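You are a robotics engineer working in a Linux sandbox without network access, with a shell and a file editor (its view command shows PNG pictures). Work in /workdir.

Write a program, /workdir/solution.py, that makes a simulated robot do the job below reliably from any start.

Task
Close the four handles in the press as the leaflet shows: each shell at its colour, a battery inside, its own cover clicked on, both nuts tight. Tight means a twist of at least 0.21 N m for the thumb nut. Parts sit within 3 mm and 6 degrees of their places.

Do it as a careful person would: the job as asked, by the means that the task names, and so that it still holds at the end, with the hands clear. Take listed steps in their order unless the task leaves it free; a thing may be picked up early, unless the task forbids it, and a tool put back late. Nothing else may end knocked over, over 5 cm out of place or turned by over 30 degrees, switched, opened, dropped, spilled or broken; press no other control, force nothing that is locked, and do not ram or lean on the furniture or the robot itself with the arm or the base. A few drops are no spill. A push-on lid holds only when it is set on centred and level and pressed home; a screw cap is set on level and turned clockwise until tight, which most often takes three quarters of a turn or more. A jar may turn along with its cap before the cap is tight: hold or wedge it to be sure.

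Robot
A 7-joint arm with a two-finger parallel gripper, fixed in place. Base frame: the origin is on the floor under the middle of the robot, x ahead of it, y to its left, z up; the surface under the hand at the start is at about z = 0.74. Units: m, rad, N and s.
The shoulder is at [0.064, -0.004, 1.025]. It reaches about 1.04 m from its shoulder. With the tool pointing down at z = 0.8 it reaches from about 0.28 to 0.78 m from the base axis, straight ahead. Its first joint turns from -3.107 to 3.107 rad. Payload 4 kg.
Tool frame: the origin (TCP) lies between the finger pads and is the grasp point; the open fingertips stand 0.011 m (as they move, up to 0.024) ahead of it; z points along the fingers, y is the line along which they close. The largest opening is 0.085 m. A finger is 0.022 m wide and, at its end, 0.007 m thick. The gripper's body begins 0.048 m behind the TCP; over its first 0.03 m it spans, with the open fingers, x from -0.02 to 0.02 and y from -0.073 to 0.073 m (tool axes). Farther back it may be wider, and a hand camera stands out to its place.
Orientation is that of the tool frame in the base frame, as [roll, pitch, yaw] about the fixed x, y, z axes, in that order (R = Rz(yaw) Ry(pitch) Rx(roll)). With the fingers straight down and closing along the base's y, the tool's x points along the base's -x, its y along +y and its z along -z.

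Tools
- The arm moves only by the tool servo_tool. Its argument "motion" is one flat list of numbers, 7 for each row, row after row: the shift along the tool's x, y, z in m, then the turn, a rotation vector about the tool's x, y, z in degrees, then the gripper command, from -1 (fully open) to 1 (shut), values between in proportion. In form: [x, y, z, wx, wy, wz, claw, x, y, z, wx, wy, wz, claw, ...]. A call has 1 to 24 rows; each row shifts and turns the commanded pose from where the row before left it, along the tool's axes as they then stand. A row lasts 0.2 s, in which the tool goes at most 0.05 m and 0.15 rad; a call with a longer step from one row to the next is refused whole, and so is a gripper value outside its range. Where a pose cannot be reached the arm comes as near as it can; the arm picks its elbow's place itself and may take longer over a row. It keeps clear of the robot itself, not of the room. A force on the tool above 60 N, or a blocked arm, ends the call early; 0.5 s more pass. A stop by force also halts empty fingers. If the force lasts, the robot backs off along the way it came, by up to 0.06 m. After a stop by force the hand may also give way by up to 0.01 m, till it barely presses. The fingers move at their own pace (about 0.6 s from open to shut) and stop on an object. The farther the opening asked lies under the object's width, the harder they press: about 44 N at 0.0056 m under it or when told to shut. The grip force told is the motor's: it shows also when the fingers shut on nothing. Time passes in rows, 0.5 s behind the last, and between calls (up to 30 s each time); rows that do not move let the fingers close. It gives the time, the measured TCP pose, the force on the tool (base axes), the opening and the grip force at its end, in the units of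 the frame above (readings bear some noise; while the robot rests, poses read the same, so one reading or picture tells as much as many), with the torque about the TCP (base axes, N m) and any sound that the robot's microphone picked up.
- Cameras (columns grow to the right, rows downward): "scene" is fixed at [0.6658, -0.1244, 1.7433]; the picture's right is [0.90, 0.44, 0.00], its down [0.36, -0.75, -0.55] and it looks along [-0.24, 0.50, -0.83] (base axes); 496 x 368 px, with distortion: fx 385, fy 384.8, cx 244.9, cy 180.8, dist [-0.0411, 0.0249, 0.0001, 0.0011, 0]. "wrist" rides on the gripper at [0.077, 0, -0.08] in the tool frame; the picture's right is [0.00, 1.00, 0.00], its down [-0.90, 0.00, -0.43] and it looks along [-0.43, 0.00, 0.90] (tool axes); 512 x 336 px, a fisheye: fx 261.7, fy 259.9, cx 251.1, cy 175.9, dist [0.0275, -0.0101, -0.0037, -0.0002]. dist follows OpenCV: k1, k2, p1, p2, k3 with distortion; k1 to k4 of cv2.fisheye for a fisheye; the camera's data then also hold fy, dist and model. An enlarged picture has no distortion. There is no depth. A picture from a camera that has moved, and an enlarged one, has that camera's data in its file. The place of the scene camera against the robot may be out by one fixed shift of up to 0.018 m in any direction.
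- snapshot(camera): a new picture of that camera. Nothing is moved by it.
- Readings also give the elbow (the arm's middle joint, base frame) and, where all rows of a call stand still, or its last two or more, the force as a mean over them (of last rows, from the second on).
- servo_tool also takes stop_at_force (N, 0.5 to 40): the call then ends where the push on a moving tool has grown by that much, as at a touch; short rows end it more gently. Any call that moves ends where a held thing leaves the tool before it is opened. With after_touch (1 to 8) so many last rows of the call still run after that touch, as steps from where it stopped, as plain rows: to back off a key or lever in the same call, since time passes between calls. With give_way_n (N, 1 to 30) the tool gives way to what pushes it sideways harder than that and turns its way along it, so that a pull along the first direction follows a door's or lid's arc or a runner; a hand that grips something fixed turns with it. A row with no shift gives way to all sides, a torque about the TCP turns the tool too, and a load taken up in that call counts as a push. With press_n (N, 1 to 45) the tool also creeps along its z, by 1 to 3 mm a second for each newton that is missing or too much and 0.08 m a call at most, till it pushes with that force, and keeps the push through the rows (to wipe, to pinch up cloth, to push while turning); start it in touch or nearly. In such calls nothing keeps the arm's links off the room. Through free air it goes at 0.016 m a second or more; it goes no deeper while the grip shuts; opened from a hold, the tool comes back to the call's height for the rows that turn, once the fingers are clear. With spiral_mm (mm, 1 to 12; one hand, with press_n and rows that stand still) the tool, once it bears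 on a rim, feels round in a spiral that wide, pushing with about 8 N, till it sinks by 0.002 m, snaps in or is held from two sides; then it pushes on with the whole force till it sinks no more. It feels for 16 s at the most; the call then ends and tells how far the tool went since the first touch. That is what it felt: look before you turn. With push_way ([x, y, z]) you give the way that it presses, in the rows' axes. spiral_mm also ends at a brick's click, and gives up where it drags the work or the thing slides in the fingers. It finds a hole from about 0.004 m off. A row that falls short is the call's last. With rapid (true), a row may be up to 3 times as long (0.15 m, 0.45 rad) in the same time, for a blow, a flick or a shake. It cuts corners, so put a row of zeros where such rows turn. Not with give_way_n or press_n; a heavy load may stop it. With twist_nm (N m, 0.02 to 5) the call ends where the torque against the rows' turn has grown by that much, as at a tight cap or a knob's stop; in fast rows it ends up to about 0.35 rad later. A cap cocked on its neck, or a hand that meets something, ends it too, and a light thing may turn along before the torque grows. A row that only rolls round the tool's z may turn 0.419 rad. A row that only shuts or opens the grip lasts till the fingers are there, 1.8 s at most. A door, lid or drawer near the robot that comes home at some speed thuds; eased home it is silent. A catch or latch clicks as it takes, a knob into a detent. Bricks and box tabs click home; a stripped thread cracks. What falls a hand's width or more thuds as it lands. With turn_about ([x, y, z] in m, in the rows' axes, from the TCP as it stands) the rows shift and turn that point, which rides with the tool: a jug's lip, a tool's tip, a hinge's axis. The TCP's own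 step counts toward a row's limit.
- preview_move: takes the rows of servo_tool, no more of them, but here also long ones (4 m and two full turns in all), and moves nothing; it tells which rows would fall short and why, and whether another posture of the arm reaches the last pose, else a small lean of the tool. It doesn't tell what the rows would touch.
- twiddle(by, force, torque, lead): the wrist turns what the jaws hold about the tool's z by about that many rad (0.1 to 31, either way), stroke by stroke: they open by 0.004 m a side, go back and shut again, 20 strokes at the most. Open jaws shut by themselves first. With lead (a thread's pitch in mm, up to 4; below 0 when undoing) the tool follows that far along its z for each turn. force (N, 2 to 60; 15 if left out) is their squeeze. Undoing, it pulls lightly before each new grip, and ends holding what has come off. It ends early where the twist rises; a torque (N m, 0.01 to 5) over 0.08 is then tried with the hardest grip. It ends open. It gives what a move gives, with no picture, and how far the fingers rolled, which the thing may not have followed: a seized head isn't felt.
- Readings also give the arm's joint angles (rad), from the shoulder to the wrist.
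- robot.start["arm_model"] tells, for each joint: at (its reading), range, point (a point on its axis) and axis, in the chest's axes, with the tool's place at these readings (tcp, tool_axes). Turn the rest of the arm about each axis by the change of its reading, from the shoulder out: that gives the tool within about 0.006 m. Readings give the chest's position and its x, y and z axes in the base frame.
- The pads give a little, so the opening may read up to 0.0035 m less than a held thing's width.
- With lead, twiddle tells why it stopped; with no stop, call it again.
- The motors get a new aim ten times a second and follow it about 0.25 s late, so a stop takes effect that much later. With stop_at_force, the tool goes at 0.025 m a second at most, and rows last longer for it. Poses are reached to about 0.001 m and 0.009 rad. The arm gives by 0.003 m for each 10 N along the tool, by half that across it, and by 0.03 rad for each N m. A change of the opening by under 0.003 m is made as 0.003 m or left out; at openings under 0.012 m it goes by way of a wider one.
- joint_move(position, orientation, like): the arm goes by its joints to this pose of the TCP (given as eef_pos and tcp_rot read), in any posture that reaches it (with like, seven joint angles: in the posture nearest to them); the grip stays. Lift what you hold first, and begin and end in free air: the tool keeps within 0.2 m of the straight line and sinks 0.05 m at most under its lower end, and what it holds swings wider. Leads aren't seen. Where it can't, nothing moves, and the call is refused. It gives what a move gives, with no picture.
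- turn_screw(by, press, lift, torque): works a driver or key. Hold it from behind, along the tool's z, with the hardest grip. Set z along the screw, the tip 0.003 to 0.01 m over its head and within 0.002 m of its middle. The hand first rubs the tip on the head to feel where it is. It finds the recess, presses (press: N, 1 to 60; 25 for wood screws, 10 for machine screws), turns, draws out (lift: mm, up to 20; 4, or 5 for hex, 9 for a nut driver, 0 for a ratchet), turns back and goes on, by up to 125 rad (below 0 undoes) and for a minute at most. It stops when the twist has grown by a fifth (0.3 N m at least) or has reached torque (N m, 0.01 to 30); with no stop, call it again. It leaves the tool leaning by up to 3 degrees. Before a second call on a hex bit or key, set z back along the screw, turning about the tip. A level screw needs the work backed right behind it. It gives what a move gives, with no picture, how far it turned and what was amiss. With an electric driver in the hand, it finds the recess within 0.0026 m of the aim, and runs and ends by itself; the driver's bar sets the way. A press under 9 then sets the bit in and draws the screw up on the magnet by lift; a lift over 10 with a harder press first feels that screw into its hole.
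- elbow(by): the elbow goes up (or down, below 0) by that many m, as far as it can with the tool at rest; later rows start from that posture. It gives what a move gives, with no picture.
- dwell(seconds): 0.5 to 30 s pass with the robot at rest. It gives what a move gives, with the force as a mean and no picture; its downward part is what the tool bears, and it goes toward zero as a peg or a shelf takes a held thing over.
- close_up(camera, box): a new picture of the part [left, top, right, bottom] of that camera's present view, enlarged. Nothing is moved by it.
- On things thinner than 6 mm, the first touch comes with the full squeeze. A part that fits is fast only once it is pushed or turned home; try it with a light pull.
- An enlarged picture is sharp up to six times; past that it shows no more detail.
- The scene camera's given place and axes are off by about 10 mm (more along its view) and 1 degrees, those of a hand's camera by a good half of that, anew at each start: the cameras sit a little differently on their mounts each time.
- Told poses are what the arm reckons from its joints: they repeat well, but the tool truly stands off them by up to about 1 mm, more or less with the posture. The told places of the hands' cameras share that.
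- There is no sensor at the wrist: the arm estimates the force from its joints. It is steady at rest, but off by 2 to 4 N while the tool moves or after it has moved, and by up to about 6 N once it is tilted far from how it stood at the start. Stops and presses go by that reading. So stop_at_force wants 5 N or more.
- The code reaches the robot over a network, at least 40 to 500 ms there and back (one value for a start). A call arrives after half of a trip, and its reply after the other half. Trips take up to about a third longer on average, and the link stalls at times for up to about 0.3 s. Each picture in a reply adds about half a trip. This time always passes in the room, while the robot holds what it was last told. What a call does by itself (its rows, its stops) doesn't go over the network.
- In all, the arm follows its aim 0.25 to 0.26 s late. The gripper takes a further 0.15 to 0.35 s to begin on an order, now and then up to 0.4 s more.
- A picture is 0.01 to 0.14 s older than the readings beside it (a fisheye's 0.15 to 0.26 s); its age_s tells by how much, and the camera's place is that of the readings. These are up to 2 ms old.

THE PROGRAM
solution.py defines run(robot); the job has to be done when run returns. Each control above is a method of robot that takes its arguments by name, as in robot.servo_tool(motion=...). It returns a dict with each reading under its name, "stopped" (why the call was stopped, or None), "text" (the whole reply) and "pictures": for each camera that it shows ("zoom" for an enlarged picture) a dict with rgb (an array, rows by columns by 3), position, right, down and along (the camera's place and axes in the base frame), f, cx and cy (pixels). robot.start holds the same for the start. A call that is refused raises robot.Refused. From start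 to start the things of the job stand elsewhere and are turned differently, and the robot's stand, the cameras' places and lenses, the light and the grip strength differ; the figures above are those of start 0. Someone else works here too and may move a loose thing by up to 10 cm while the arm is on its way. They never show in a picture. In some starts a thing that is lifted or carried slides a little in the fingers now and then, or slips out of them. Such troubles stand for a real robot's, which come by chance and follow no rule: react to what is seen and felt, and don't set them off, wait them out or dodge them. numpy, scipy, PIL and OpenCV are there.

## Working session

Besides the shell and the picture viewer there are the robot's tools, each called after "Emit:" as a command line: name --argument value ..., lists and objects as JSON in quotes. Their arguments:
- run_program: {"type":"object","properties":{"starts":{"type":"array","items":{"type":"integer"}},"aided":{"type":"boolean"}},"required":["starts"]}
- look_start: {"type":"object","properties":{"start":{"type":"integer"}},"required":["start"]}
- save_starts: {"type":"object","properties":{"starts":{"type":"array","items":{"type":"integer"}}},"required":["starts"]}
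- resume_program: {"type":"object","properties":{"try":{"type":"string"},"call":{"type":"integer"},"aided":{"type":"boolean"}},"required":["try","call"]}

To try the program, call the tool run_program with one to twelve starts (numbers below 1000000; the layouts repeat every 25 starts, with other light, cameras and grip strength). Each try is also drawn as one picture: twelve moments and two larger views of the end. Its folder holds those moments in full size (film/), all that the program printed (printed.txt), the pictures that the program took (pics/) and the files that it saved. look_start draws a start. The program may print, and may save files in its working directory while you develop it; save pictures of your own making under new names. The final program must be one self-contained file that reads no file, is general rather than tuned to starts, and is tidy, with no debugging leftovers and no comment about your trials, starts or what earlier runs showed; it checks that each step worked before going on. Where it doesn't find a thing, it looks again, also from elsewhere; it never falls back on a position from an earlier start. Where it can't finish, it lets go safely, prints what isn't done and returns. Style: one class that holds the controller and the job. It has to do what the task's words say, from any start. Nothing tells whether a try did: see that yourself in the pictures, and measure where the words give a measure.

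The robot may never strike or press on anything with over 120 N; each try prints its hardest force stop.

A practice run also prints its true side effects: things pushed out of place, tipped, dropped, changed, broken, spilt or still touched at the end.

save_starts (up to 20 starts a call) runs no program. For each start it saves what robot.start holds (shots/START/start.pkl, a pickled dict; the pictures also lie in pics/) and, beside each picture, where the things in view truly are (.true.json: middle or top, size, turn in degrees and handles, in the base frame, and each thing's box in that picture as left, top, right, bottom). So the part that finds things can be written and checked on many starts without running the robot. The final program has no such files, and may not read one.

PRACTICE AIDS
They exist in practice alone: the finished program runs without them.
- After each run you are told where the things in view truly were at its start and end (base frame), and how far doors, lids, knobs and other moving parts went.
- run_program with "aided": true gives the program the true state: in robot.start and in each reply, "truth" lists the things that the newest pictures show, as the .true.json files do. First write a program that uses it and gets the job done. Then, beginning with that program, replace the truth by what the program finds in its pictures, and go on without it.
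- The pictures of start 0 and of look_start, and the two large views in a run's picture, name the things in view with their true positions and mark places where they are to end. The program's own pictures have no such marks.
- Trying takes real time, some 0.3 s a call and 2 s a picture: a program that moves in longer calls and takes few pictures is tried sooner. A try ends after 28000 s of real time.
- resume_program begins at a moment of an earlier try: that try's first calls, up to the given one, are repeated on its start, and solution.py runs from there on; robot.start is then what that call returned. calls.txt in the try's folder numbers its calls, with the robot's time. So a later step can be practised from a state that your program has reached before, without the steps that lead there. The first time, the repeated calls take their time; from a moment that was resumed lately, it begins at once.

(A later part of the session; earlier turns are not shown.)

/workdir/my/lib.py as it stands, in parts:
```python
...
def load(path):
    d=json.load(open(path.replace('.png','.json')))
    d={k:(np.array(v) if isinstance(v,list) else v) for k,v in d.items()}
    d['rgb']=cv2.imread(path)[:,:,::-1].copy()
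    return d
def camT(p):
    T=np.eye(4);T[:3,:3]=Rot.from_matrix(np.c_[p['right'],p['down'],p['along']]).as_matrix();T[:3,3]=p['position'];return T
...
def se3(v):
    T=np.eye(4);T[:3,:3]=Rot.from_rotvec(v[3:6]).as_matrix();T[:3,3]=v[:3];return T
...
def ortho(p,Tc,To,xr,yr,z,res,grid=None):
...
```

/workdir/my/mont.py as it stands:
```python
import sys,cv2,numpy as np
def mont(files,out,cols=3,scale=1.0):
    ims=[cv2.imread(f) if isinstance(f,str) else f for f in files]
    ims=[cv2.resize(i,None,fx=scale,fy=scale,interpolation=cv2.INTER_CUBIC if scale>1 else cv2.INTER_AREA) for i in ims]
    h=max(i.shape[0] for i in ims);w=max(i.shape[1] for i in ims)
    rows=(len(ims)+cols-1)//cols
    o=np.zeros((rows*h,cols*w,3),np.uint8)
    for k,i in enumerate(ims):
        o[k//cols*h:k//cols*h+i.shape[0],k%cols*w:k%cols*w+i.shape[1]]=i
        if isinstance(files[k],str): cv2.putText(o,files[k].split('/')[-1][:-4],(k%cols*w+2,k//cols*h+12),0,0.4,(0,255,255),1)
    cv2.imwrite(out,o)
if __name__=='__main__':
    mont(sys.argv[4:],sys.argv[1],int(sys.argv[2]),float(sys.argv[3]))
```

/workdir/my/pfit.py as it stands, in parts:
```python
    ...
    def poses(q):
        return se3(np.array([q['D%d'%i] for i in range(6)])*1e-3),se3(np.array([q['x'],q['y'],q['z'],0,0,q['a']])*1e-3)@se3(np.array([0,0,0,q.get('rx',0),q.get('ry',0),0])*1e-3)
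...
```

View /workdir/my/m.png

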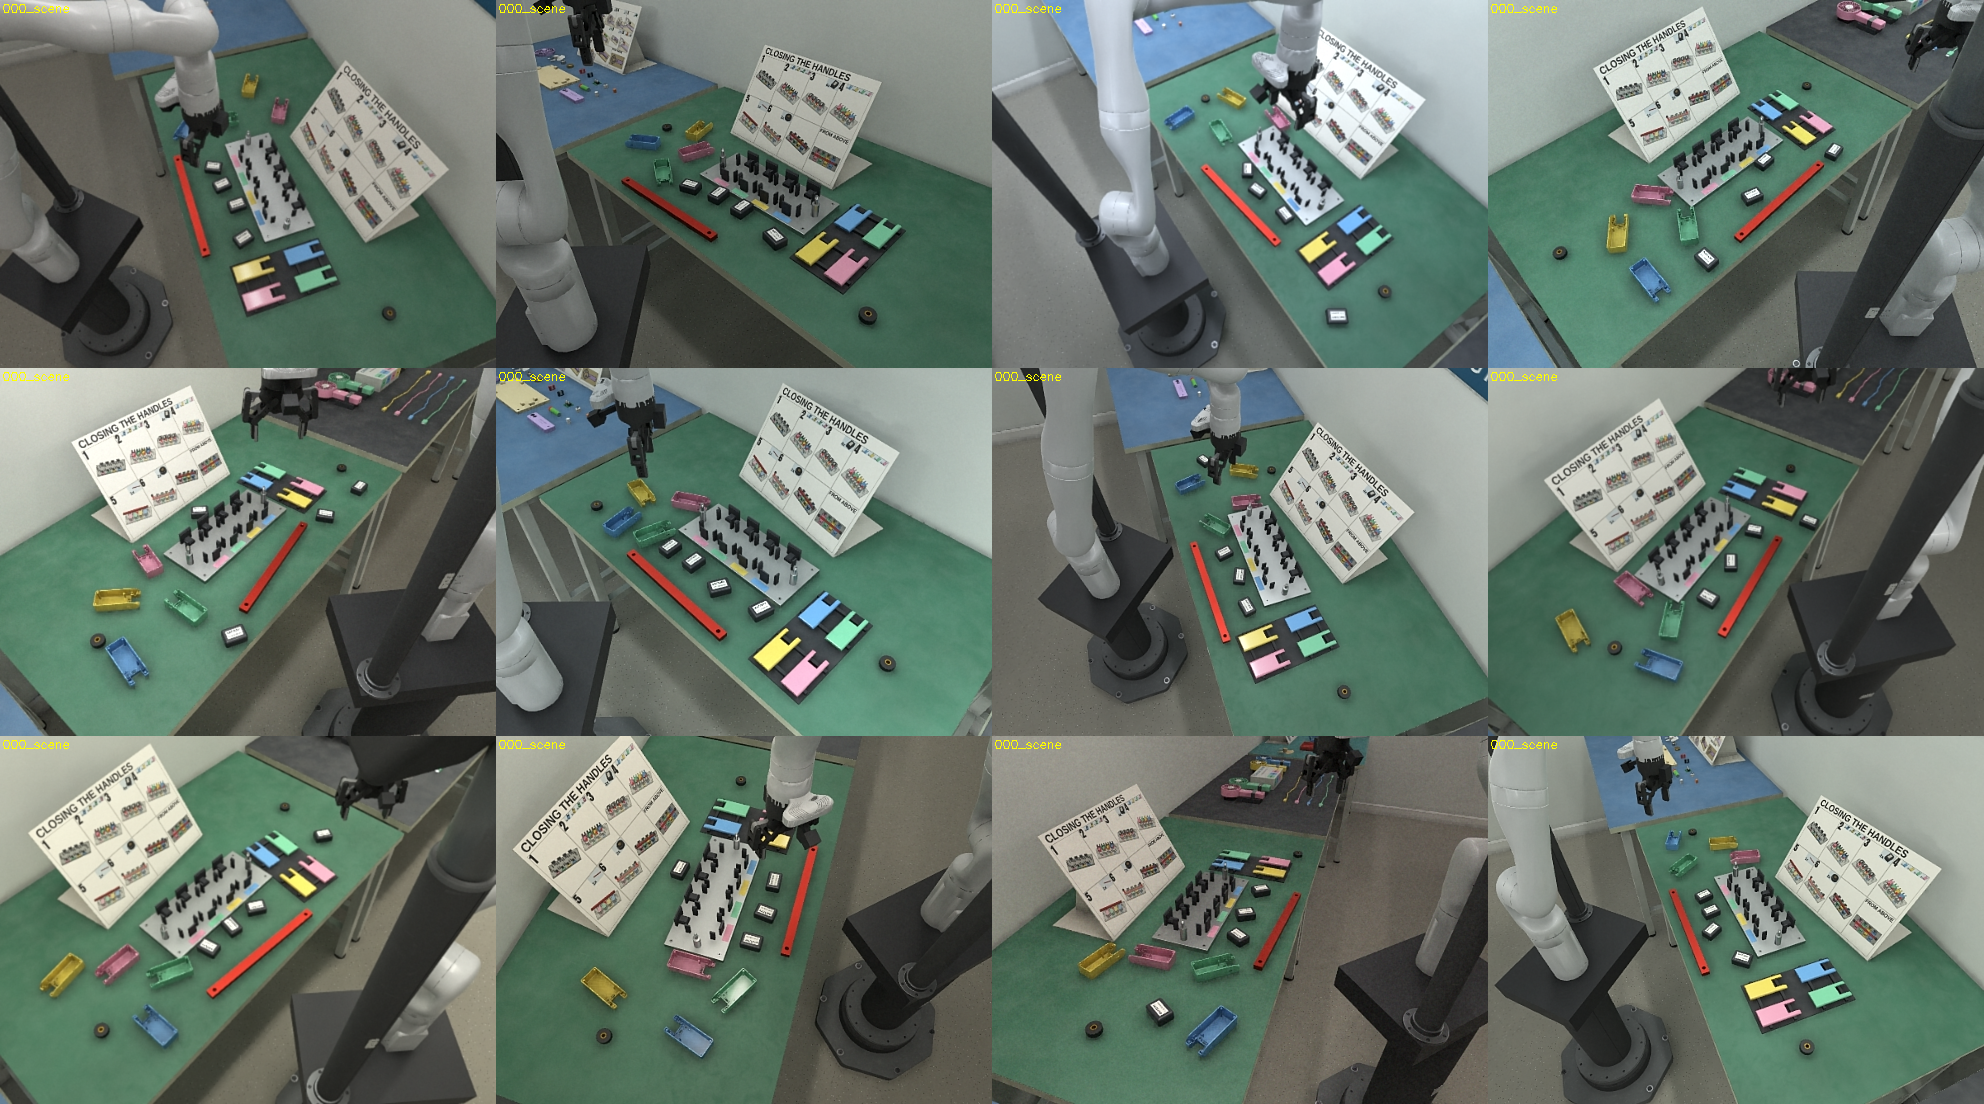

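```bash
cd /workdir; cat > my/o3.py <<'E'
import sys;sys.path.insert(0,'my')
from lib import *
from mont import mont
q0=pickle.load(open('my/pq2.pkl','rb'));D=se3(np.array([q0['D%d'%i] for i in range(6)])*1e-3)
for n in (2,3,4):
    L=pickle.load(open('my/ex%d.pkl'%n,'rb'));print([(i,e['tag'],len(e['pics']),e['read']['grip_width']) for i,e in enumerate(L)])
L=pickle.load(open('my/ex3.pkl','rb'))
ims=[]
for e in (L[0],L[2]):
    p=e['pics'][0]
    T=np.eye(4);T[:3,:3]=Rot.from_euler('xyz',e['read']['tcp_rot']).as_matrix();T[:3,3]=p['position']-T[:3,:3]@[0.077,0,-0.08]
    # plane x=0.011: object frame X=tool z, Y=tool y
    M=np.eye(4);M[:3,:3]=np.array([[0,0,-1],[0,1,0],[1,0,0]]);
    p2=dict(p,rgb=((p['rgb']/255.)**0.6*255).astype(np.uint8))
    ims.append(ortho(p2,camT(p)@D,T@M,(-0.06,0.03),(-0.09,0.09),-0.011,0.0002,0.01))
mont(ims,'my/m.png',1)
E
python3 my/o3.py; ls runs/002_start1/pics | head -40
```

```text
[(0, 'shell', 2, 0.0852), (1, 'shell', 2, 0.0852), (2, 'shell', 2, 0.0852), (3, 'shell', 2, 0.0852), (4, 'shell', 2, 0.0852), (5, 'shell', 2, 0.0852), (6, 'shell', 2, 0.0852), (7, 'nut', 2, 0.0852), (8, 'nut', 2, 0.0852), (9, 'bar', 3, 0.0852), (10, 'barend', 2, 0.0852), (11, 'bat', 2, 0.0852), (12, 'bat', 2, 0.0852), (13, 'cover', 2, 0.0852), (14, 'cover', 2, 0.0852), (15, 'cover', 2, 0.0852), (16, 'cover', 2, 0.0852), (17, 'cover', 2, 0.0852)]
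[(0, 'pre shell', 2, 0.0644), (1, 'hand shell', 2, 0.0436), (2, 'over nest', 2, 0.0436), (3, 'in nest', 2, 0.0436), (4, 'placed shell', 2, 0.0544), (5, 'pre bat', 2, 0.0544), (6, 'hand bat', 2, 0.038), (7, 'over shell', 2, 0.038), (8, 'in shell', 2, 0.038), (9, 'placed bat', 2, 0.046), (10, 'pushed bat', 2, 0.0), (11, 'pre cover', 2, 0.058), (12, 'hand cover', 2, 0.0436), (13, 'over shell c', 2, 0.0436), (14, 'on shell', 2, 0.0436), (15, 'placed cover', 2, 0.0544), (16, 'pressed cover', 2, 0.0)]
[(0, 'over nest', 1, 0.0436), (1, 'in nest', 1, 0.0436), (2, 'over nest', 1, 0.0436), (3, 'in nest', 1, 0.0436), (4, 'over nest', 1, 0.0436), (5, 'in nest', 1, 0.0436), (6, 'over nest', 1, 0.0436), (7, 'in nest', 1, 0.0436), (8, 'placed shell', 1, 0.0544), (9, 'pre bar', 1, 0.0504), (10, 'hand bar', 2, 0.022), (11, 'over studs', 2, 0.022), (12, 'on studs', 2, 0.022), (13, 'pre nut', 1, 0.0504), (14, 'hand nut', 1, 0.032), (15, 'over stud', 1, 0.032), (16, 'on stud', 1, 0.032)]
000_scene.json
000_scene.png
000_wrist.json
000_wrist.png
```

View /workdir/my/m.png

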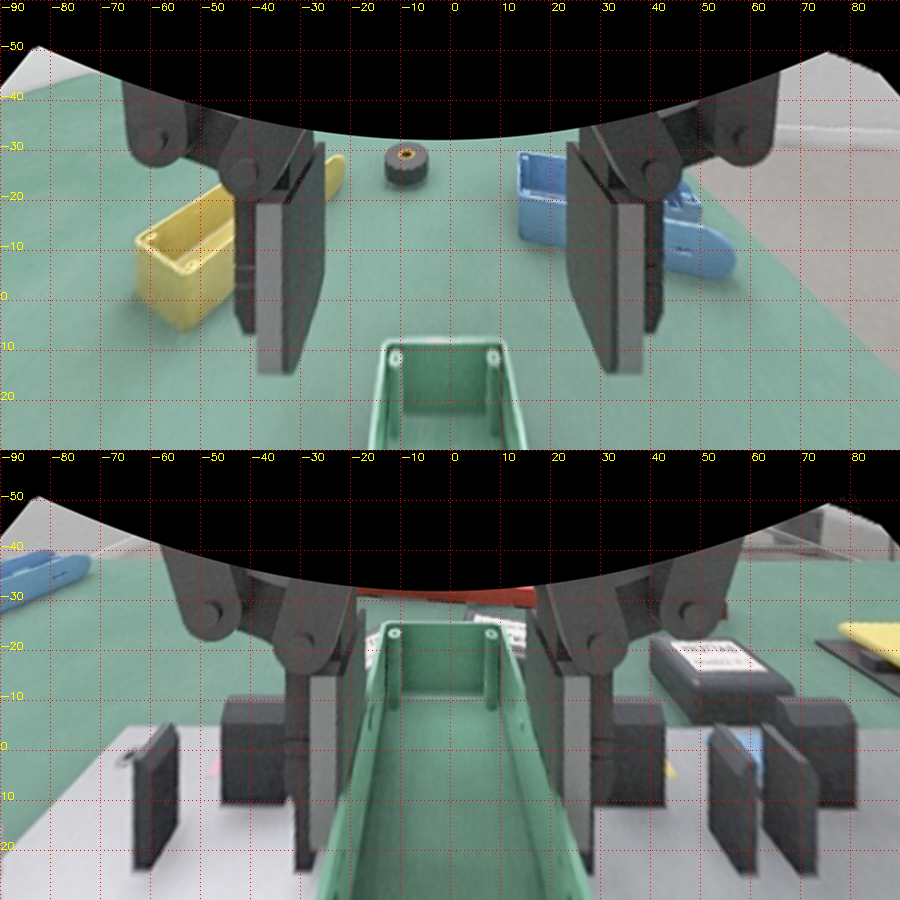

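```bash
cd /workdir; cat > my/o4.py <<'E'
import sys;sys.path.insert(0,'my')
from lib import *
from mont import mont
L=pickle.load(open('my/ex2.pkl','rb'));M=pickle.load(open('my/ex3.pkl','rb'))
g=lambda p:((p['rgb'][:,:,::-1]/255.)**0.7*255).astype(np.uint8)
mont([g(L[11]['pics'][1]),g(L[13]['pics'][0]),g(L[14]['pics'][1]),g(L[16]['pics'][0]),g(M[9]['pics'][1]),g(M[4]['pics'][1])],'my/m.png',3,1.2)
E
python3 my/o4.py; ls runs/003_start1/pics pics pics/* | head -60
```

```text
pics:

runs/003_start1/pics:
000_scene.json
000_scene.png
000_wrist.json
000_wrist.png
001_zoom.json
001_zoom.png
002_zoom.json
002_zoom.png
003_zoom.json
003_zoom.png
004_zoom.json
004_zoom.png
005_zoom.json
005_zoom.png
006_zoom.json
006_zoom.png
007_zoom.json
007_zoom.png
008_zoom.json
008_zoom.pngls: cannot access 'pics/*': No such file or directory
```

View /workdir/my/m.png

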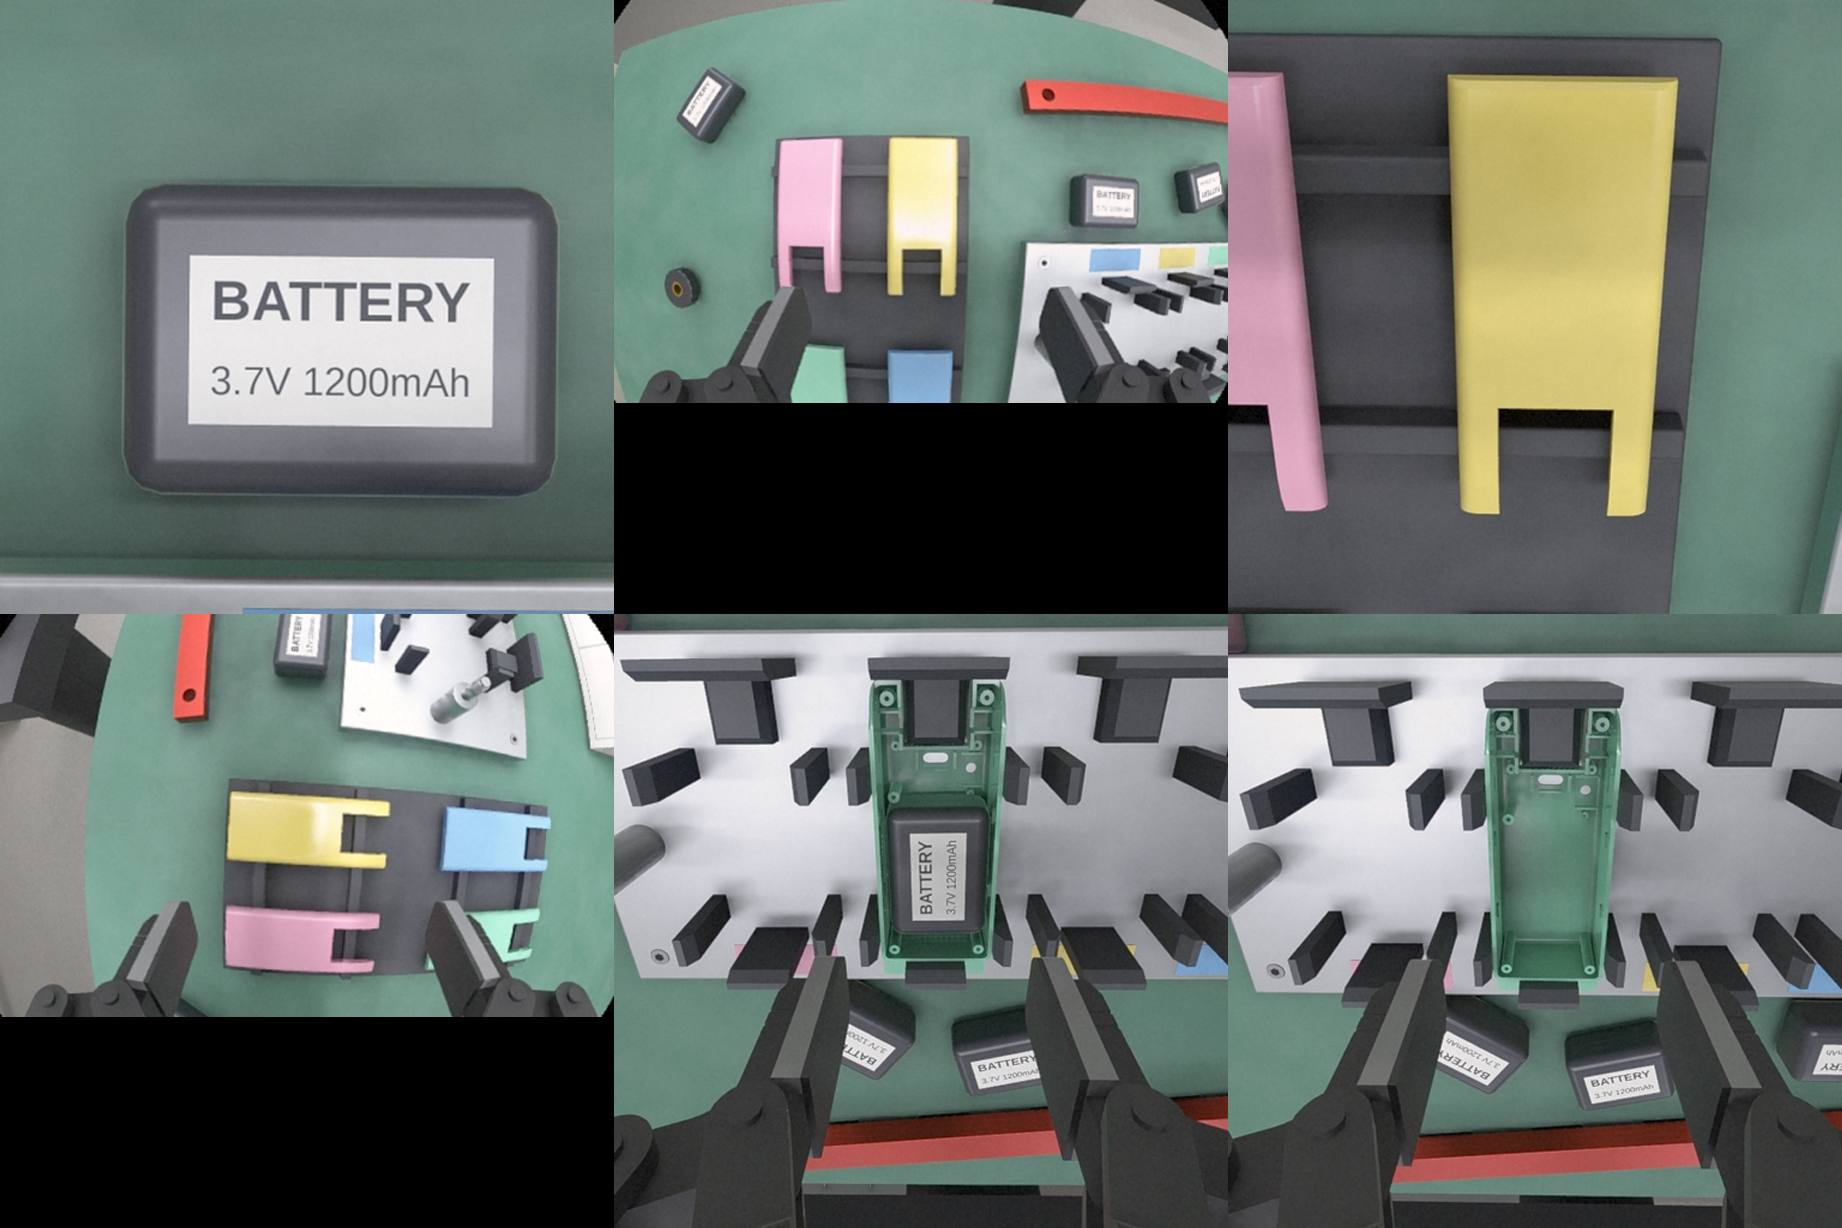

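```bash
cd /workdir; python3 my/mont.py my/m.png 3 1.2 runs/003_start1/pics/00{1,2,3,4,5,6}_zoom.png; cat runs/003_start1/*.txt | head -30
```

```text
1 0.1 s close_up
2 0.2 s close_up
3 0.3 s close_up
4 0.5 s close_up
5 0.6 s close_up
6 0.8 s close_up
7 0.9 s close_up
8 1.0 s close_up
dict_keys(['stopped', 'text', 'time', 'eef_pos', 'tcp_rot', 'contact_force', 'moment', 'grip_width', 'grip_force', 'joint angles', 'elbow', 'chest position', 'chest axes', 'truth', 'pictures', 'arm_model'])
2.28 times; it has an f, cx and cy of its own
{'position': array([ 0.3733, -0.4307,  1.3893]), 'right': array([ 0.9995, -0.0315,  0.    ]), 'down': array([-0.0187, -0.5944, -0.8039]), 'along': array([ 0.0253,  0.8035, -0.5947]), 'f': 910.0, 'cx': 92.3, 'cy': 336.2, 'age_s': 0.048} (369, 496, 3)
Traceback (most recent call last):
  File "solution.py", line 9, in run
    print(r.keys(), r['time'])
                    ~^^^^^^^^
KeyError: 'time'
```

View /workdir/my/m.png

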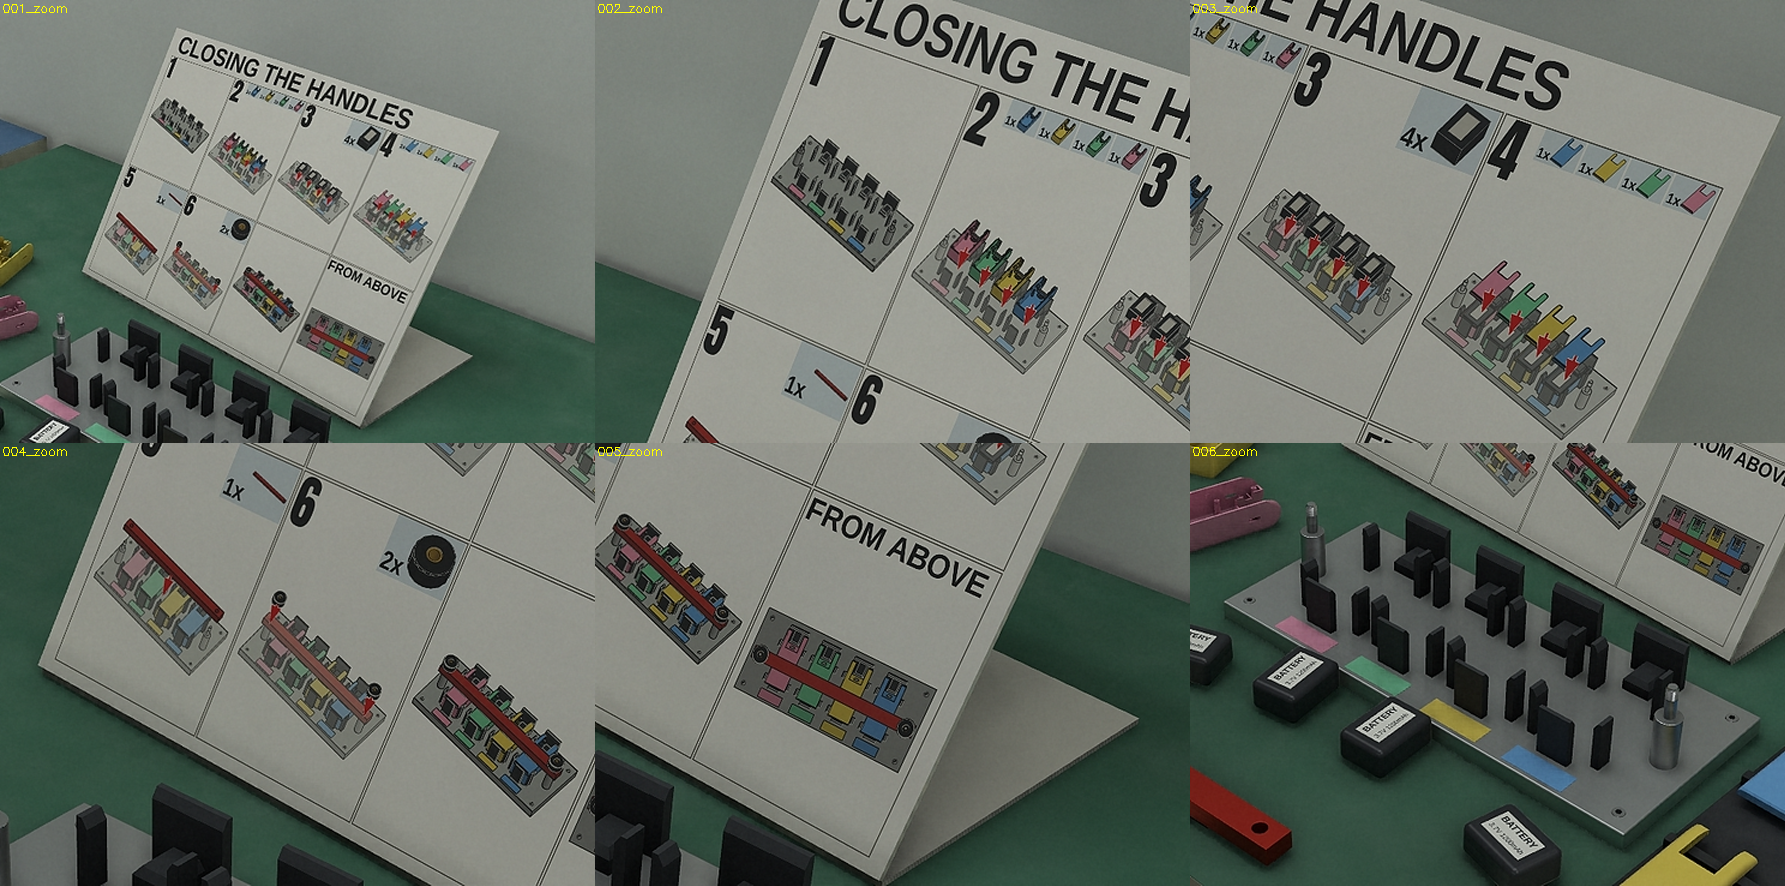

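```bash
mkdir -p /workdir/src; cd /workdir; cat > src/a_geometry.py <<'E'
"""Closes four handles in the press: shells, batteries, covers, clamp bar and thumb nuts.

Lengths are in mm and angles in degrees, except joint angles. A pose is a 4 x 4 matrix.
A thing's frame lies in the middle of its underside, with x along it (toward the fork).
The press's frame lies in the middle of the plate's top, with x away from the colour labels.
"""
from itertools import product
from types import SimpleNamespace as Item

import cv2
import numpy as np
from numpy.linalg import inv, norm
from scipy.spatial.transform import Rotation


# ---------------------------------------------------------------- poses

def pose(x=0, y=0, z=0, rx=0, ry=0, rz=0):
    """A pose from a shift and a rotation vector; arrays give a stack of poses."""
    v = np.stack(np.broadcast_arrays(x, y, z, rx, ry, rz), -1).astype(float)
    T = np.tile(np.eye(4), v.shape[:-1] + (1, 1))
    T[..., :3, :3] = Rotation.from_rotvec(v[..., 3:], degrees=True).as_matrix()
    T[..., :3, 3] = v[..., :3]
    return T


def vector(T):
    """The shift and the rotation vector of a pose."""
    return np.r_[T[:3, 3], Rotation.from_matrix(T[:3, :3]).as_rotvec(degrees=True)]


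def moved(T, points):
    return np.asarray(points, float) @ np.swapaxes(T[..., :3, :3], -1, -2) + T[..., None, :3, 3]


def raised(T, height):
    return pose(z=height) @ T


def wrap(angle):
    return (angle + 180) % 360 - 180


def heading(T):
    return np.degrees(np.arctan2(T[1, 0], T[0, 0]))


def slant(T):
    """The angle between a pose's z axis and the vertical."""
    return np.degrees(np.arccos(min(abs(T[2, 2]), 1)))


def apart(A, B):
    """The level distance between two poses."""
    return norm(A[:2, 3] - B[:2, 3])


def rect(x0, x1, y0, y1, z):
    return np.array([[x0, y0, z], [x1, y0, z], [x1, y1, z], [x0, y1, z]], float)


def block(x0, x1, y0, y1, z0, z1):
    return np.vstack([rect(x0, x1, y0, y1, z0), rect(x0, x1, y0, y1, z1)])


def disc(x, y, z, radius):
    a = np.arange(20) * np.pi / 10
    return np.c_[x + radius * np.cos(a), y + radius * np.sin(a), np.full(len(a), z)]


def cylinder(x, y, z0, z1, radius):
    return np.vstack([disc(x, y, z0, radius), disc(x, y, z1, radius)])


def lattice(x0, x1, y0, y1, z0, z1, step):
    """Points on the faces of a block."""
    axes = [np.linspace(a, b, int(np.ceil(abs(b - a) / step)) + 1) for a, b in ((x0, x1), (y0, y1), (z0, z1))]
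    P = np.stack(np.meshgrid(*axes), -1).reshape(-1, 3)
    return P[((P == [x0, y0, z0]) | (P == [x1, y1, z1])).any(1)]


E
cat > src/b_models.py <<'E'
# ---------------------------------------------------------------- the things of the job
# A shape is a list of convex parts, each with the contrast that its outline shows.

BRIGHT, DARK, ANY, UNSEEN = 1, -1, 0, None
SIDES = (-1, 1)
TABLE_Z = 740
PLATE_HEIGHT = 13.6
NEST_Y = (-105, -35, 35, 105)
STUDS = ((-4, -158), (-4, 158))
STUD_HEIGHT = 60
PLATE = rect(-75, 75, -179, 179, 0)
LEAFLET = np.array([[0, -210, 0], [0, 210, 0], [193, 210, 265], [193, -210, 265]], float)


def label(y):
    return rect(-72.1, -55, y - 24, y + 24, 0)


def press_shape():
    shape = [(PLATE, BRIGHT)]
    shape += [(disc(62.1 * a, 166.3 * b, 0, 2), DARK) for a, b in product(SIDES, SIDES)]
    guide = ((0, 0), (6, 0), (6, 36), (3, 36), (0, 31.2))
    for y in NEST_Y:
        shape.append((label(y), ANY))
        for x, s in product((-34, 30), SIDES):
            shape.append((np.array([[x + 6 * e, y + s * (22.6 + d), z] for e in SIDES for d, z in guide]), DARK))
        for x, s, half in ((-45.1, -1, 12), (61.05, 1, 20)):
            shape.append((np.array([[x + s * d, y + half * e, z] for e in SIDES for d, z in guide]), DARK))
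        shape.append((np.vstack([block(38.45, 61, y - 10.5, y + 10.5, 0, 8), rect(41.5, 61, y - 7.5, y + 7.5, 12)]), DARK))
    for x, y in STUDS:
        shape += [(cylinder(x, y, 0, 36, 9), UNSEEN), (cylinder(x, y, 36, STUD_HEIGHT, 4), UNSEEN)]
    return shape


def shell_shape():
    parts = [rect(-52.5, -51.4, -19, 19, 27), rect(27.3, 28.55, -10.5, 10.5, 7.5), disc(12.2, 15.45, 16.5, 2)]
    for s in SIDES:
        parts += [rect(-49, 37, 20.4 * s, 21.9 * s, 27), disc(-47.7, 16.7 * s, 26, 2), disc(45.8, 16.4 * s, 17.5, 2.25),
                  rect(50.05, 51.6, 13 * s, 17 * s, 16.4), rect(44.5, 50, 11.8 * s, 12.95 * s, 16.4)]
    return [(part, BRIGHT) for part in parts]


def cover_shape():
    flank = ((22, 0), (22, 1.5), (20.7, 4.7), (17.6, 6))
    parts = [[[x, s * y, z] for s in SIDES for y, z in flank for x in (-51 + z / 15, 20.2)]]
    for s in SIDES:
        parts.append([[x, s * y, z] for y, z in flank + ((12.95, 6), (12.95, 0)) for x in (15, 45.6)]
                     + [[51.6, s * y, z] for y in (12.95, 22) for z in (0, 1.9)])
    return [(np.array(part, float), ANY) for part in parts]


def battery_shape():
    return [(rect(-18, 18, -10, 10, 24), BRIGHT)]


def bar_shape():
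    return [(rect(-174, 174, -11, 11, 17), BRIGHT)] + [(disc(158 * s, 0, 17, 5.1), DARK) for s in SIDES]


def nut_shape():
    return [(disc(0, 0, 17, 6), BRIGHT), (cylinder(0, 0, 0, 17, 15.7), DARK)]


PRESS = press_shape()

# size: length, width, height; turn: the turn after which it looks the same; stands: its height over the table
KINDS = {
    'shell': Item(shape=shell_shape(), size=(105, 44, 27), turn=360, stands=0, count=4),
    'battery': Item(shape=battery_shape(), size=(53, 38, 24), turn=180, stands=0, count=4),
    'cover': Item(shape=cover_shape(), size=(103, 44, 6), turn=360, stands=13, count=4),
    'bar': Item(shape=bar_shape(), size=(348, 22, 17), turn=180, stands=0, count=1),
    'nut': Item(shape=nut_shape(), size=(32, 32, 17), turn=0, stands=0, count=2),
}


def body(kind, T=np.eye(4), margin=0):
    """The corners of a convex body that holds a thing."""
    length, width, height = KINDS[kind].size
    x, y = length / 2 + margin, width / 2 + margin
    return moved(T, cylinder(0, 0, 0, height, x) if kind == 'nut' else block(-x, x, -y, y, 0, height))


E
cat > src/d_vision.py <<'E'
# ---------------------------------------------------------------- pictures

def make_view(picture, mount=np.eye(4)):
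    """A picture in linear light (red, green, blue and their maximum) with its camera's pose."""
    told = pose(*1000 * np.asarray(picture['position']))
    told[:3, :3] = Rotation.from_matrix(np.c_[picture['right'], picture['down'], picture['along']]).as_matrix()
    light = (picture['rgb'].astype(np.float32) / 255) ** 2.2
    hidden = np.pad(np.zeros(np.subtract(light.shape[:2], 8), np.uint8), 4, constant_values=1)
    if picture.get('model') == 'fisheye':
        rows, columns = np.indices(hidden.shape)
        hidden[np.hypot(columns - picture['cx'], rows - picture['cy']) > 1.03 * picture['f']] = 1
    return Item(lens=picture, told=told, pose=told @ mount, light=np.dstack([light, light.max(2)]), hidden=hidden)


def pixels(lens, local):
    """Where points, given in a camera's frame, lie in its picture."""
    x, y, z = np.moveaxis(local, -1, 0)
    if lens.get('model') == 'fisheye':
        radius = np.hypot(x, y) + 1e-9
        angle = np.minimum(np.arctan2(radius, z), 1.5)
        scale = angle * np.polyval([*lens['dist'][::-1], 1], angle ** 2) / radius
        x, y = x * scale, y * scale
    else:
        z = np.maximum(z, np.hypot(x, y) / 5 + 1e-9)
        x, y = x / z, y / z
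        if lens.get('model'):
            k1, k2, p1, p2, k3 = lens['dist']
            r2 = x * x + y * y
            gain = np.polyval([k3, k2, k1, 1], r2)
            x, y = x * gain + 2 * p1 * x * y + p2 * (r2 + 2 * x * x), y * gain + p1 * (r2 + 2 * y * y) + 2 * p2 * x * y
    return np.stack([lens['f'] * x + lens['cx'], lens.get('fy', lens['f']) * y + lens['cy']], -1) - 0.5


def project(view, points):
    return pixels(view.lens, moved(inv(view.pose), points))


def sample(image, uv, how=cv2.INTER_LINEAR):
    """An image's values at a grid of pixel positions."""
    return cv2.remap(image, uv.astype(np.float32), None, how, borderMode=cv2.BORDER_REPLICATE)


def covered(mask, uv):
    return sample(mask, uv[None], cv2.INTER_NEAREST)[0] > 0


def pixel_size(view, T):
    return norm(T[:3, 3] - view.pose[:3, 3]) / view.lens['f']


def is_solid(points):
    return len(points) > 4 and np.ptp(points[:, 2]) > 0


def outline(view, points, T, step):
    """A closed chain of points round the outline of a convex part at pose T, in the part's frame."""
    if is_solid(points):
        local = moved(inv(view.pose) @ T, points)
        flat = local[:, :2] / np.maximum(local[:, 2:], 1)
        points = points[cv2.convexHull(flat.astype(np.float32), returnPoints=False)[:, 0]]
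    ends = np.roll(points, -1, 0)
    counts = np.maximum(norm(ends - points, axis=1) / step, 1).astype(int)
    side = np.repeat(np.arange(len(points)), counts)
    along = (np.arange(len(side)) - (np.cumsum(counts) - counts)[side]) / counts[side]
    return points[side] + (ends - points)[side] * along[:, None]


def fill(mask, uv):
    cv2.fillPoly(mask, [np.rint(16 * uv).astype(np.int32)], 1, shift=4)


def without(view, bodies):
    """The same view with all that lies in line with these convex bodies left out."""
    hidden = view.hidden.copy()
    for points in bodies:
        fill(hidden, project(view, outline(view, points, np.eye(4), 8)))
    return Item(**{**vars(view), 'hidden': hidden})


def share_in_view(view, points):
    return 1 - covered(view.hidden, project(view, points)).mean()


def colour_at(view, points):
    """The middle colour, in linear light, of those of the points that show."""
    uv = project(view, points)
    shown = ~covered(view.hidden, uv)
    return np.median(sample(view.light, uv[None])[0, shown if shown.any() else slice(None), :3], 0)


def tint(colour):
    """Hue, saturation and value."""
    return cv2.cvtColor(np.float32([[colour]]) ** (1 / 2.2), cv2.COLOR_RGB2HSV)[0, 0]


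# ---------------------------------------------------------------- fitting shapes to pictures

def edge_points(view, shape, T, spacing=4):
    """Points on a shape's outlines that should show, with their normals in the picture."""
    solids, rows = view.hidden.copy(), []
    for points, contrast in shape:
        chain = outline(view, points, T, spacing * pixel_size(view, T))
        uv = project(view, moved(T, chain))
        if is_solid(points):
            fill(solids, uv)
        if contrast is not UNSEEN:
            along = np.roll(uv, -1, 0) - uv
            turn = np.sign(np.sum(uv[:, 0] * along[:, 1] - uv[:, 1] * along[:, 0]))
            normal = turn * along[:, ::-1] * [1, -1] / (norm(along, axis=1)[:, None] + 1e-9)
            marks = np.tile([contrast, is_solid(points)], (len(uv), 1))
            rows.append(np.c_[(chain + np.roll(chain, -1, 0)) / 2, uv + along / 2, normal, marks])
    rows = np.vstack(rows)
    uv, normal = rows[:, 3:5], rows[:, 5:7]
    inner = np.where(rows[:, 8] > 0, covered(view.hidden, uv - 2 * normal), covered(solids, uv - 2 * normal))
    rows = rows[~inner & ~covered(solids, uv + 2.5 * normal)]
    return Item(points=rows[:, :3], normal=rows[:, 5:7], contrast=rows[:, 7], shown=len(rows) / len(uv))


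def edge_strength(rise, contrast):
    """How well outward changes of colour agree with the contrast that is expected."""
    return np.where(contrast == ANY, norm(rise[..., :3], axis=-1) / 1.5, -contrast * rise[..., 3])


def nearest_edges(view, edges, T, reach):
    """Where the best edge lies on each point's normal, within reach pixels, and whether there is one."""
    uv, normal = project(view, moved(T, edges.points)), edges.normal
    offsets = np.arange(-reach - 2.5, reach + 2.6, 0.25)
    line = uv[:, None] + normal[:, None] * offsets[:, None]
    profile = sum(sample(view.light, line + side * normal[:, None, ::-1] * [1, -1], cv2.INTER_CUBIC) for side in (-1, 0, 1))
    profile = cv2.GaussianBlur(profile / 3, (17, 1), 2.8)
    strength = edge_strength(2 * (profile[:, 2:] - profile[:, :-2]), edges.contrast[:, None])[:, 8:-8]
    offsets, level = offsets[10:-10], profile[:, 10:-10, 3]
    before, middle, after = strength[:, :-2], strength[:, 1:-1], strength[:, 2:]
    peaks = (middle > before) & (middle >= after) & (middle > 0.025 * (level + 0.03))
    best = np.arange(len(uv)), (peaks * middle / (level + 0.03) / (1 + (offsets / reach) ** 2)).argmax(1)
    shift = 0.125 * (before - after)[best] / np.minimum((before - 2 * middle + after)[best], -1e-9)
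    return uv + normal * (offsets[best[1]] + shift)[:, None], peaks[best]


def rough_fit(views, shape, T, spread, blurs=(3, 2, 1.2), tries=1500):
    """Tries poses round T, in ever smaller spreads, for the one whose outlines lie best on edges."""
    random, best = np.random.default_rng(0), np.zeros(6)
    for stage, blur in enumerate(blurs):
        steps = best + random.uniform(-1, 1, (tries, 6)) * spread / 3 ** stage
        steps[0], score = best, 0
        for view in views:
            edges = edge_points(view, shape, T @ pose(*best), 8)
            if len(edges.points):
                soft = np.log(cv2.GaussianBlur(view.light, (0, 0), blur) + 0.02)
                uv = project(view, moved(T @ pose(*steps.T), edges.points))
                rise = sample(soft, uv + blur * edges.normal) - sample(soft, uv - blur * edges.normal)
                score = score + np.tanh(edge_strength(rise, edges.contrast) / 0.25).sum(1)
        best = steps[np.argmax(score)]
    return T @ pose(*best)


def fine_fit(views, shape, T, spread, reaches=(4, 2.5, 2), mount_spread=np.zeros(6)):
    """Least-squares fit of a shape's pose, and of the camera's mount if that has a spread.

    Gives the pose, the mount's correction, the share of outline points that lie on an edge
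    and the share that could be seen."""
    scale = np.r_[spread, mount_spread].astype(float)
    free, v, share, shown = np.flatnonzero(scale), np.zeros(12), 0, 0

    def misfit(v, matches):
        T_now, mount = T @ pose(*v[:6]), pose(*v[6:])
        return np.concatenate([np.sum((pixels(view.lens, moved(inv(view.pose @ mount) @ T_now, points)) - uv) * normal, 1)
                               for view, points, uv, normal in matches])

    for reach in reaches:
        matches, expected, shown = [], 0, 0
        for view in views:
            turned = Item(**{**vars(view), 'pose': view.pose @ pose(*v[6:])})
            edges = edge_points(turned, shape, T @ pose(*v[:6]))
            if len(edges.points):
                uv, found = nearest_edges(turned, edges, T @ pose(*v[:6]), reach)
                matches.append((view, edges.points[found], uv[found], edges.normal[found]))
                expected, shown = expected + len(found), max(shown, edges.shown)
        if sum(len(match[1]) for match in matches) < 8:
            share = 0
            break
        errors = misfit(v, matches)
        slopes = np.array([(misfit(v + 0.01 * np.eye(12)[i], matches) - errors) / 0.01 for i in free]).T
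        change, prior = np.zeros(len(free)), 1 / scale[free] ** 2
        for width in np.geomspace(reach / 2, reach / 5, 6):
            weighted = slopes.T / (1 + ((errors + slopes @ change) / width) ** 2)
            change = -np.linalg.solve(weighted @ slopes + np.diag(prior), weighted @ errors + prior * v[free])
        v[free] += change
        share = np.sum(abs(errors + slopes @ change) < 1.2) / expected
    return Item(pose=T @ pose(*v[:6]), mount=pose(*v[6:]), share=share, shown=shown)


def proposals(view, shape, turn, window, half, step, count):
    """The poses, level with a square window, at which a shape seen from above lies best on edges.

    The flux of the picture's unit gradients through an outline is the sum of their divergence
    inside it, so one correlation scores all places for one turn."""
    top = max(points[:, 2].max() for points, _ in shape)
    radius = int(max(norm(points[:, :2], axis=1).max() for points, _ in shape) / step) + 3
    axis = np.arange(-half, half + step, step)
    x, y = np.meshgrid(axis, axis)
    uv = project(view, moved(window, np.c_[x.ravel(), y.ravel(), np.full(x.size, top)])).reshape(x.shape + (2,))
    blur = max(0.4 * step / pixel_size(view, window), 0.3)
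    image = np.log(cv2.GaussianBlur(sample(cv2.GaussianBlur(view.light[..., 3], (0, 0), blur), uv), (0, 0), 0.6) + 0.02)
    gy, gx = np.gradient(image)
    gain = (sample(view.hidden, uv, cv2.INTER_NEAREST) == 0) / np.sqrt(gx ** 2 + gy ** 2 + 0.06 ** 2)
    flux = np.float32(-np.gradient(gx * gain, axis=1) - np.gradient(gy * gain, axis=0))

    size, centre = 8 * (2 * radius + 1), 8 * radius + 3.5
    layers = np.zeros((2, size, size), np.uint8)
    for points, contrast in shape:
        fill(layers[int(contrast == DARK)], cv2.convexHull(np.float32(points[:, :2] * 8 / step + centre))[:, 0])
    drawing = np.float32(layers[0]) - layers[1]
    length = np.hypot(*np.gradient(cv2.GaussianBlur(drawing, (0, 0), 1))).sum() / 8
    angles = np.linspace(0, turn, max(int(turn * radius / 100), 1), endpoint=False)
    score, angle_at = np.full(flux.shape, -1, np.float32), np.zeros(flux.shape)
    for angle in angles:
        turned = cv2.warpAffine(drawing, cv2.getRotationMatrix2D((centre, centre), -angle, 1), (size, size))
        kernel = cv2.resize(turned, (size // 8, size // 8), interpolation=cv2.INTER_AREA) / length
        now = cv2.filter2D(flux, -1, kernel, borderType=cv2.BORDER_CONSTANT)
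        angle_at[now > score] = angle
        score = np.maximum(score, now)
    found = []
    for _ in range(count):
        at = np.unravel_index(score.argmax(), score.shape)
        found.append((score[at], window @ pose(x[at], y[at], rz=angle_at[at])))
        score[np.hypot(x - x[at], y - y[at]) < 20] = -1
    return found


E
cat > my/t1.py <<'E'
import sys,time,pickle,json,glob
exec(''.join(open(f).read() for f in sorted(glob.glob('src/[abd]_*.py'))))
np.set_printoptions(precision=2,suppress=True,linewidth=170)
for s in range(12):
    st=pickle.load(open(f'shots/{s}/start.pkl','rb'));v=make_view(st['pictures']['scene'])
    t=time.time()
    P=proposals(v,[(PLATE,BRIGHT)],180,pose(400,100,754),600,6,3)
    t1=time.time()-t
    o=[]
    for sc,T in P[:1]:
        for fl in (0,180):
            T1=rough_fit([v],PRESS,T@pose(rz=fl),np.array([8,8,0,0,0,3]),blurs=(1.2,0.8),tries=300)
            f=fine_fit([v],PRESS,T1,[5,5,10,0,0,2],reaches=(2.5,2))
            o.append((round(f.share,2),round(f.shown,2),vector(f.pose)[[0,1,2,5]],[round(float(tint(colour_at(v,moved(f.pose,lattice(-70,-58,y-20,y+20,0,0,4))))[1]),2) for y in NEST_Y]))
    print(s,[round(float(p[0]),2) for p in P],round(t1,2),round(time.time()-t,2));[print('   ',a) for a in o]
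E
python3 my/t1.py
```

```text
0 [0.69, 0.54, 0.52] 0.17 0.26
    (np.float64(0.97), 0.76, array([447.64, 476.97, 773.83,  45.26]), [0.4, 0.46, 0.31, 0.25])
    (np.float64(0.63), 0.8, array([ 443.76,  478.47,  767.04, -133.97]), [0.04, 0.02, 0.05, 0.05])
1 [0.61, 0.54, 0.51] 0.16 0.25
    (np.float64(0.93), 0.67, array([466.36, 405.83, 744.84,  44.95]), [0.45, 0.49, 0.33, 0.25])
    (np.float64(0.65), 0.6, array([ 464.74,  405.55,  744.68, -134.73]), [0.09, 0.09, 0.08, 0.09])
2 [0.69, 0.6, 0.57] 0.15 0.24
    (np.float64(0.98), 0.76, array([563.49,   6.72, 738.13,  -0.98]), [0.46, 0.37, 0.32, 0.19])
    (np.float64(0.76), 0.78, array([561.29,   7.23, 738.81, 179.14]), [0.16, 0.16, 0.15, 0.16])
3 [0.63, 0.58, 0.55] 0.15 0.25
    (np.float64(0.97), 0.69, array([540.52, 379.54, 768.55,  45.08]), [0.46, 0.44, 0.34, 0.22])
    (np.float64(0.69), 0.68, array([ 541.65,  377.84,  766.62, -135.2 ]), [0.13, 0.12, 0.14, 0.14])
4 [0.68, 0.58, 0.56] 0.21 0.31
    (np.float64(0.98), 0.67, array([419.71, 442.97, 768.02,  45.5 ]), [0.39, 0.49, 0.31, 0.24])
    (np.float64(0.63), 0.63, array([ 423.67,  440.45,  764.05, -134.83]), [0.05, 0.05, 0.06, 0.05])
5 [0.73, 0.55, 0.55] 0.2 0.32
    (np.float64(0.98), 0.72, array([478.35, 375.58, 761.87,  44.17]), [0.48, 0.47, 0.37, 0.23])
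    (np.float64(0.68), 0.68, array([ 476.57,  376.11,  760.92, -135.64]), [0.13, 0.14, 0.13, 0.11])
6 [0.68, 0.51, 0.48] 0.21 0.32
    (np.float64(0.99), 0.74, array([437.26, 311.12, 747.1 ,  44.78]), [0.45, 0.46, 0.33, 0.25])
    (np.float64(0.76), 0.78, array([ 435.24,  309.16,  748.05, -135.21]), [0.08, 0.08, 0.07, 0.08])
7 [0.7, 0.59, 0.59] 0.22 0.33
    (np.float64(0.98), 0.72, array([346.02, 454.27, 771.1 ,  45.52]), [0.44, 0.47, 0.32, 0.25])
    (np.float64(0.66), 0.72, array([ 348.46,  451.84,  767.37, -134.71]), [0.09, 0.09, 0.1, 0.1])
8 [0.72, 0.59, 0.58] 0.22 0.33
    (np.float64(0.98), 0.73, array([446.56, 419.42, 763.62,  45.11]), [0.37, 0.5, 0.3, 0.26])
    (np.float64(0.69), 0.74, array([ 447.32,  417.74,  761.62, -134.95]), [0.03, 0.04, 0.03, 0.03])
9 [0.61, 0.48, 0.47] 0.22 0.33
    (np.float64(0.93), 0.76, array([377.94, 482.35, 757.9 ,  45.54]), [0.41, 0.53, 0.33, 0.29])
    (np.float64(0.66), 0.81, array([ 376.22,  479.97,  757.96, -134.97]), [0.04, 0.02, 0.04, 0.04])
10 [0.63, 0.58, 0.58] 0.22 0.33
    (np.float64(0.91), 0.66, array([526.76, 406.19, 756.96,  43.93]), [0.39, 0.52, 0.31, 0.3])
    (np.float64(0.67), 0.6, array([ 531.09,  401.45,  752.27, -136.42]), [0.03, 0.01, 0.02, 0.02])
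11 [0.7, 0.61, 0.54] 0.22 0.33
    (np.float64(0.97), 0.7, array([443.13, 411.8 , 752.28,  45.12]), [0.44, 0.48, 0.34, 0.25])
    (np.float64(0.73), 0.69, array([ 440.27,  412.07,  750.65, -134.4 ]), [0.06, 0.07, 0.07, 0.07])
```

```bash
cd /workdir; cat > my/t2.py <<'E'
import sys,time,pickle,json,glob
exec(''.join(open(f).read() for f in sorted(glob.glob('src/[abd]_*.py'))))
np.set_printoptions(precision=2,suppress=True,linewidth=170)
im=np.full((3*480,4*480,3),255,np.uint8)
for s in range(12):
    st=pickle.load(open(f'shots/{s}/start.pkl','rb'));v=make_view(st['pictures']['scene'])
    P=proposals(v,[(PLATE,BRIGHT)],180,pose(400,100,754),600,6,3)
    T1=rough_fit([v],PRESS,P[0][1]@pose(rz=180*(P[0][1][0,0]<0)),np.array([8,8,0,0,0,3]),blurs=(1.2,0.8),tries=300)
    f=fine_fit([v],PRESS,T1,[5,5,10,0,0,2],reaches=(2.5,2));Pp=f.pose
    th={}
    for c in('scene','wrist'):
        for t in json.load(open(f'shots/{s}/pics/000_{c}.true.json'))['things']: th[(t['name'],tuple(t['centre']))]=t
    def px(P): 
        L=moved(inv(Pp),P);return np.int32(np.c_[(s%4)*480+240-L[:,1]*0.34,(s//4)*480+220-L[:,0]*0.34]*16)
    cv2.polylines(im,[px(moved(Pp,PLATE))],True,(0,0,0),1,cv2.LINE_AA,4)
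    cv2.polylines(im,[px(disc(60,0,0,705))],True,(200,200,200),1,cv2.LINE_AA,4);cv2.polylines(im,[px(disc(60,0,0,10))],True,(0,0,0),1,cv2.LINE_AA,4)
    for t in th.values():
        T=pose(*np.array(t['centre'])*1e3,rz=t['yaw']);a,b,_=np.array(t['size'])*500
        cv2.polylines(im,[px(moved(T,rect(-a,a,-b,b,0)))],True,(0,0,200),1,cv2.LINE_AA,4)
        cv2.polylines(im,[px(moved(T,[[0,0,0],[a,0,0]]))],True,(0,100,0),1,cv2.LINE_AA,4)
        if not any(k in t['name'] for k in('shell','cover','batt','nut','clamp')): print(s,t['name'],t['size'],vector(inv(Pp)@T))
    cv2.putText(im,str(s),((s%4)*480+5,(s//4)*480+20),0,0.7,(0,0,0))
cv2.imwrite('my/m.png',im)
E
python3 my/t2.py
```

```text
6 leaflet [0.42, 0.193, 0.265] [263.99  54.83 125.9    0.     0.   -78.78]
```

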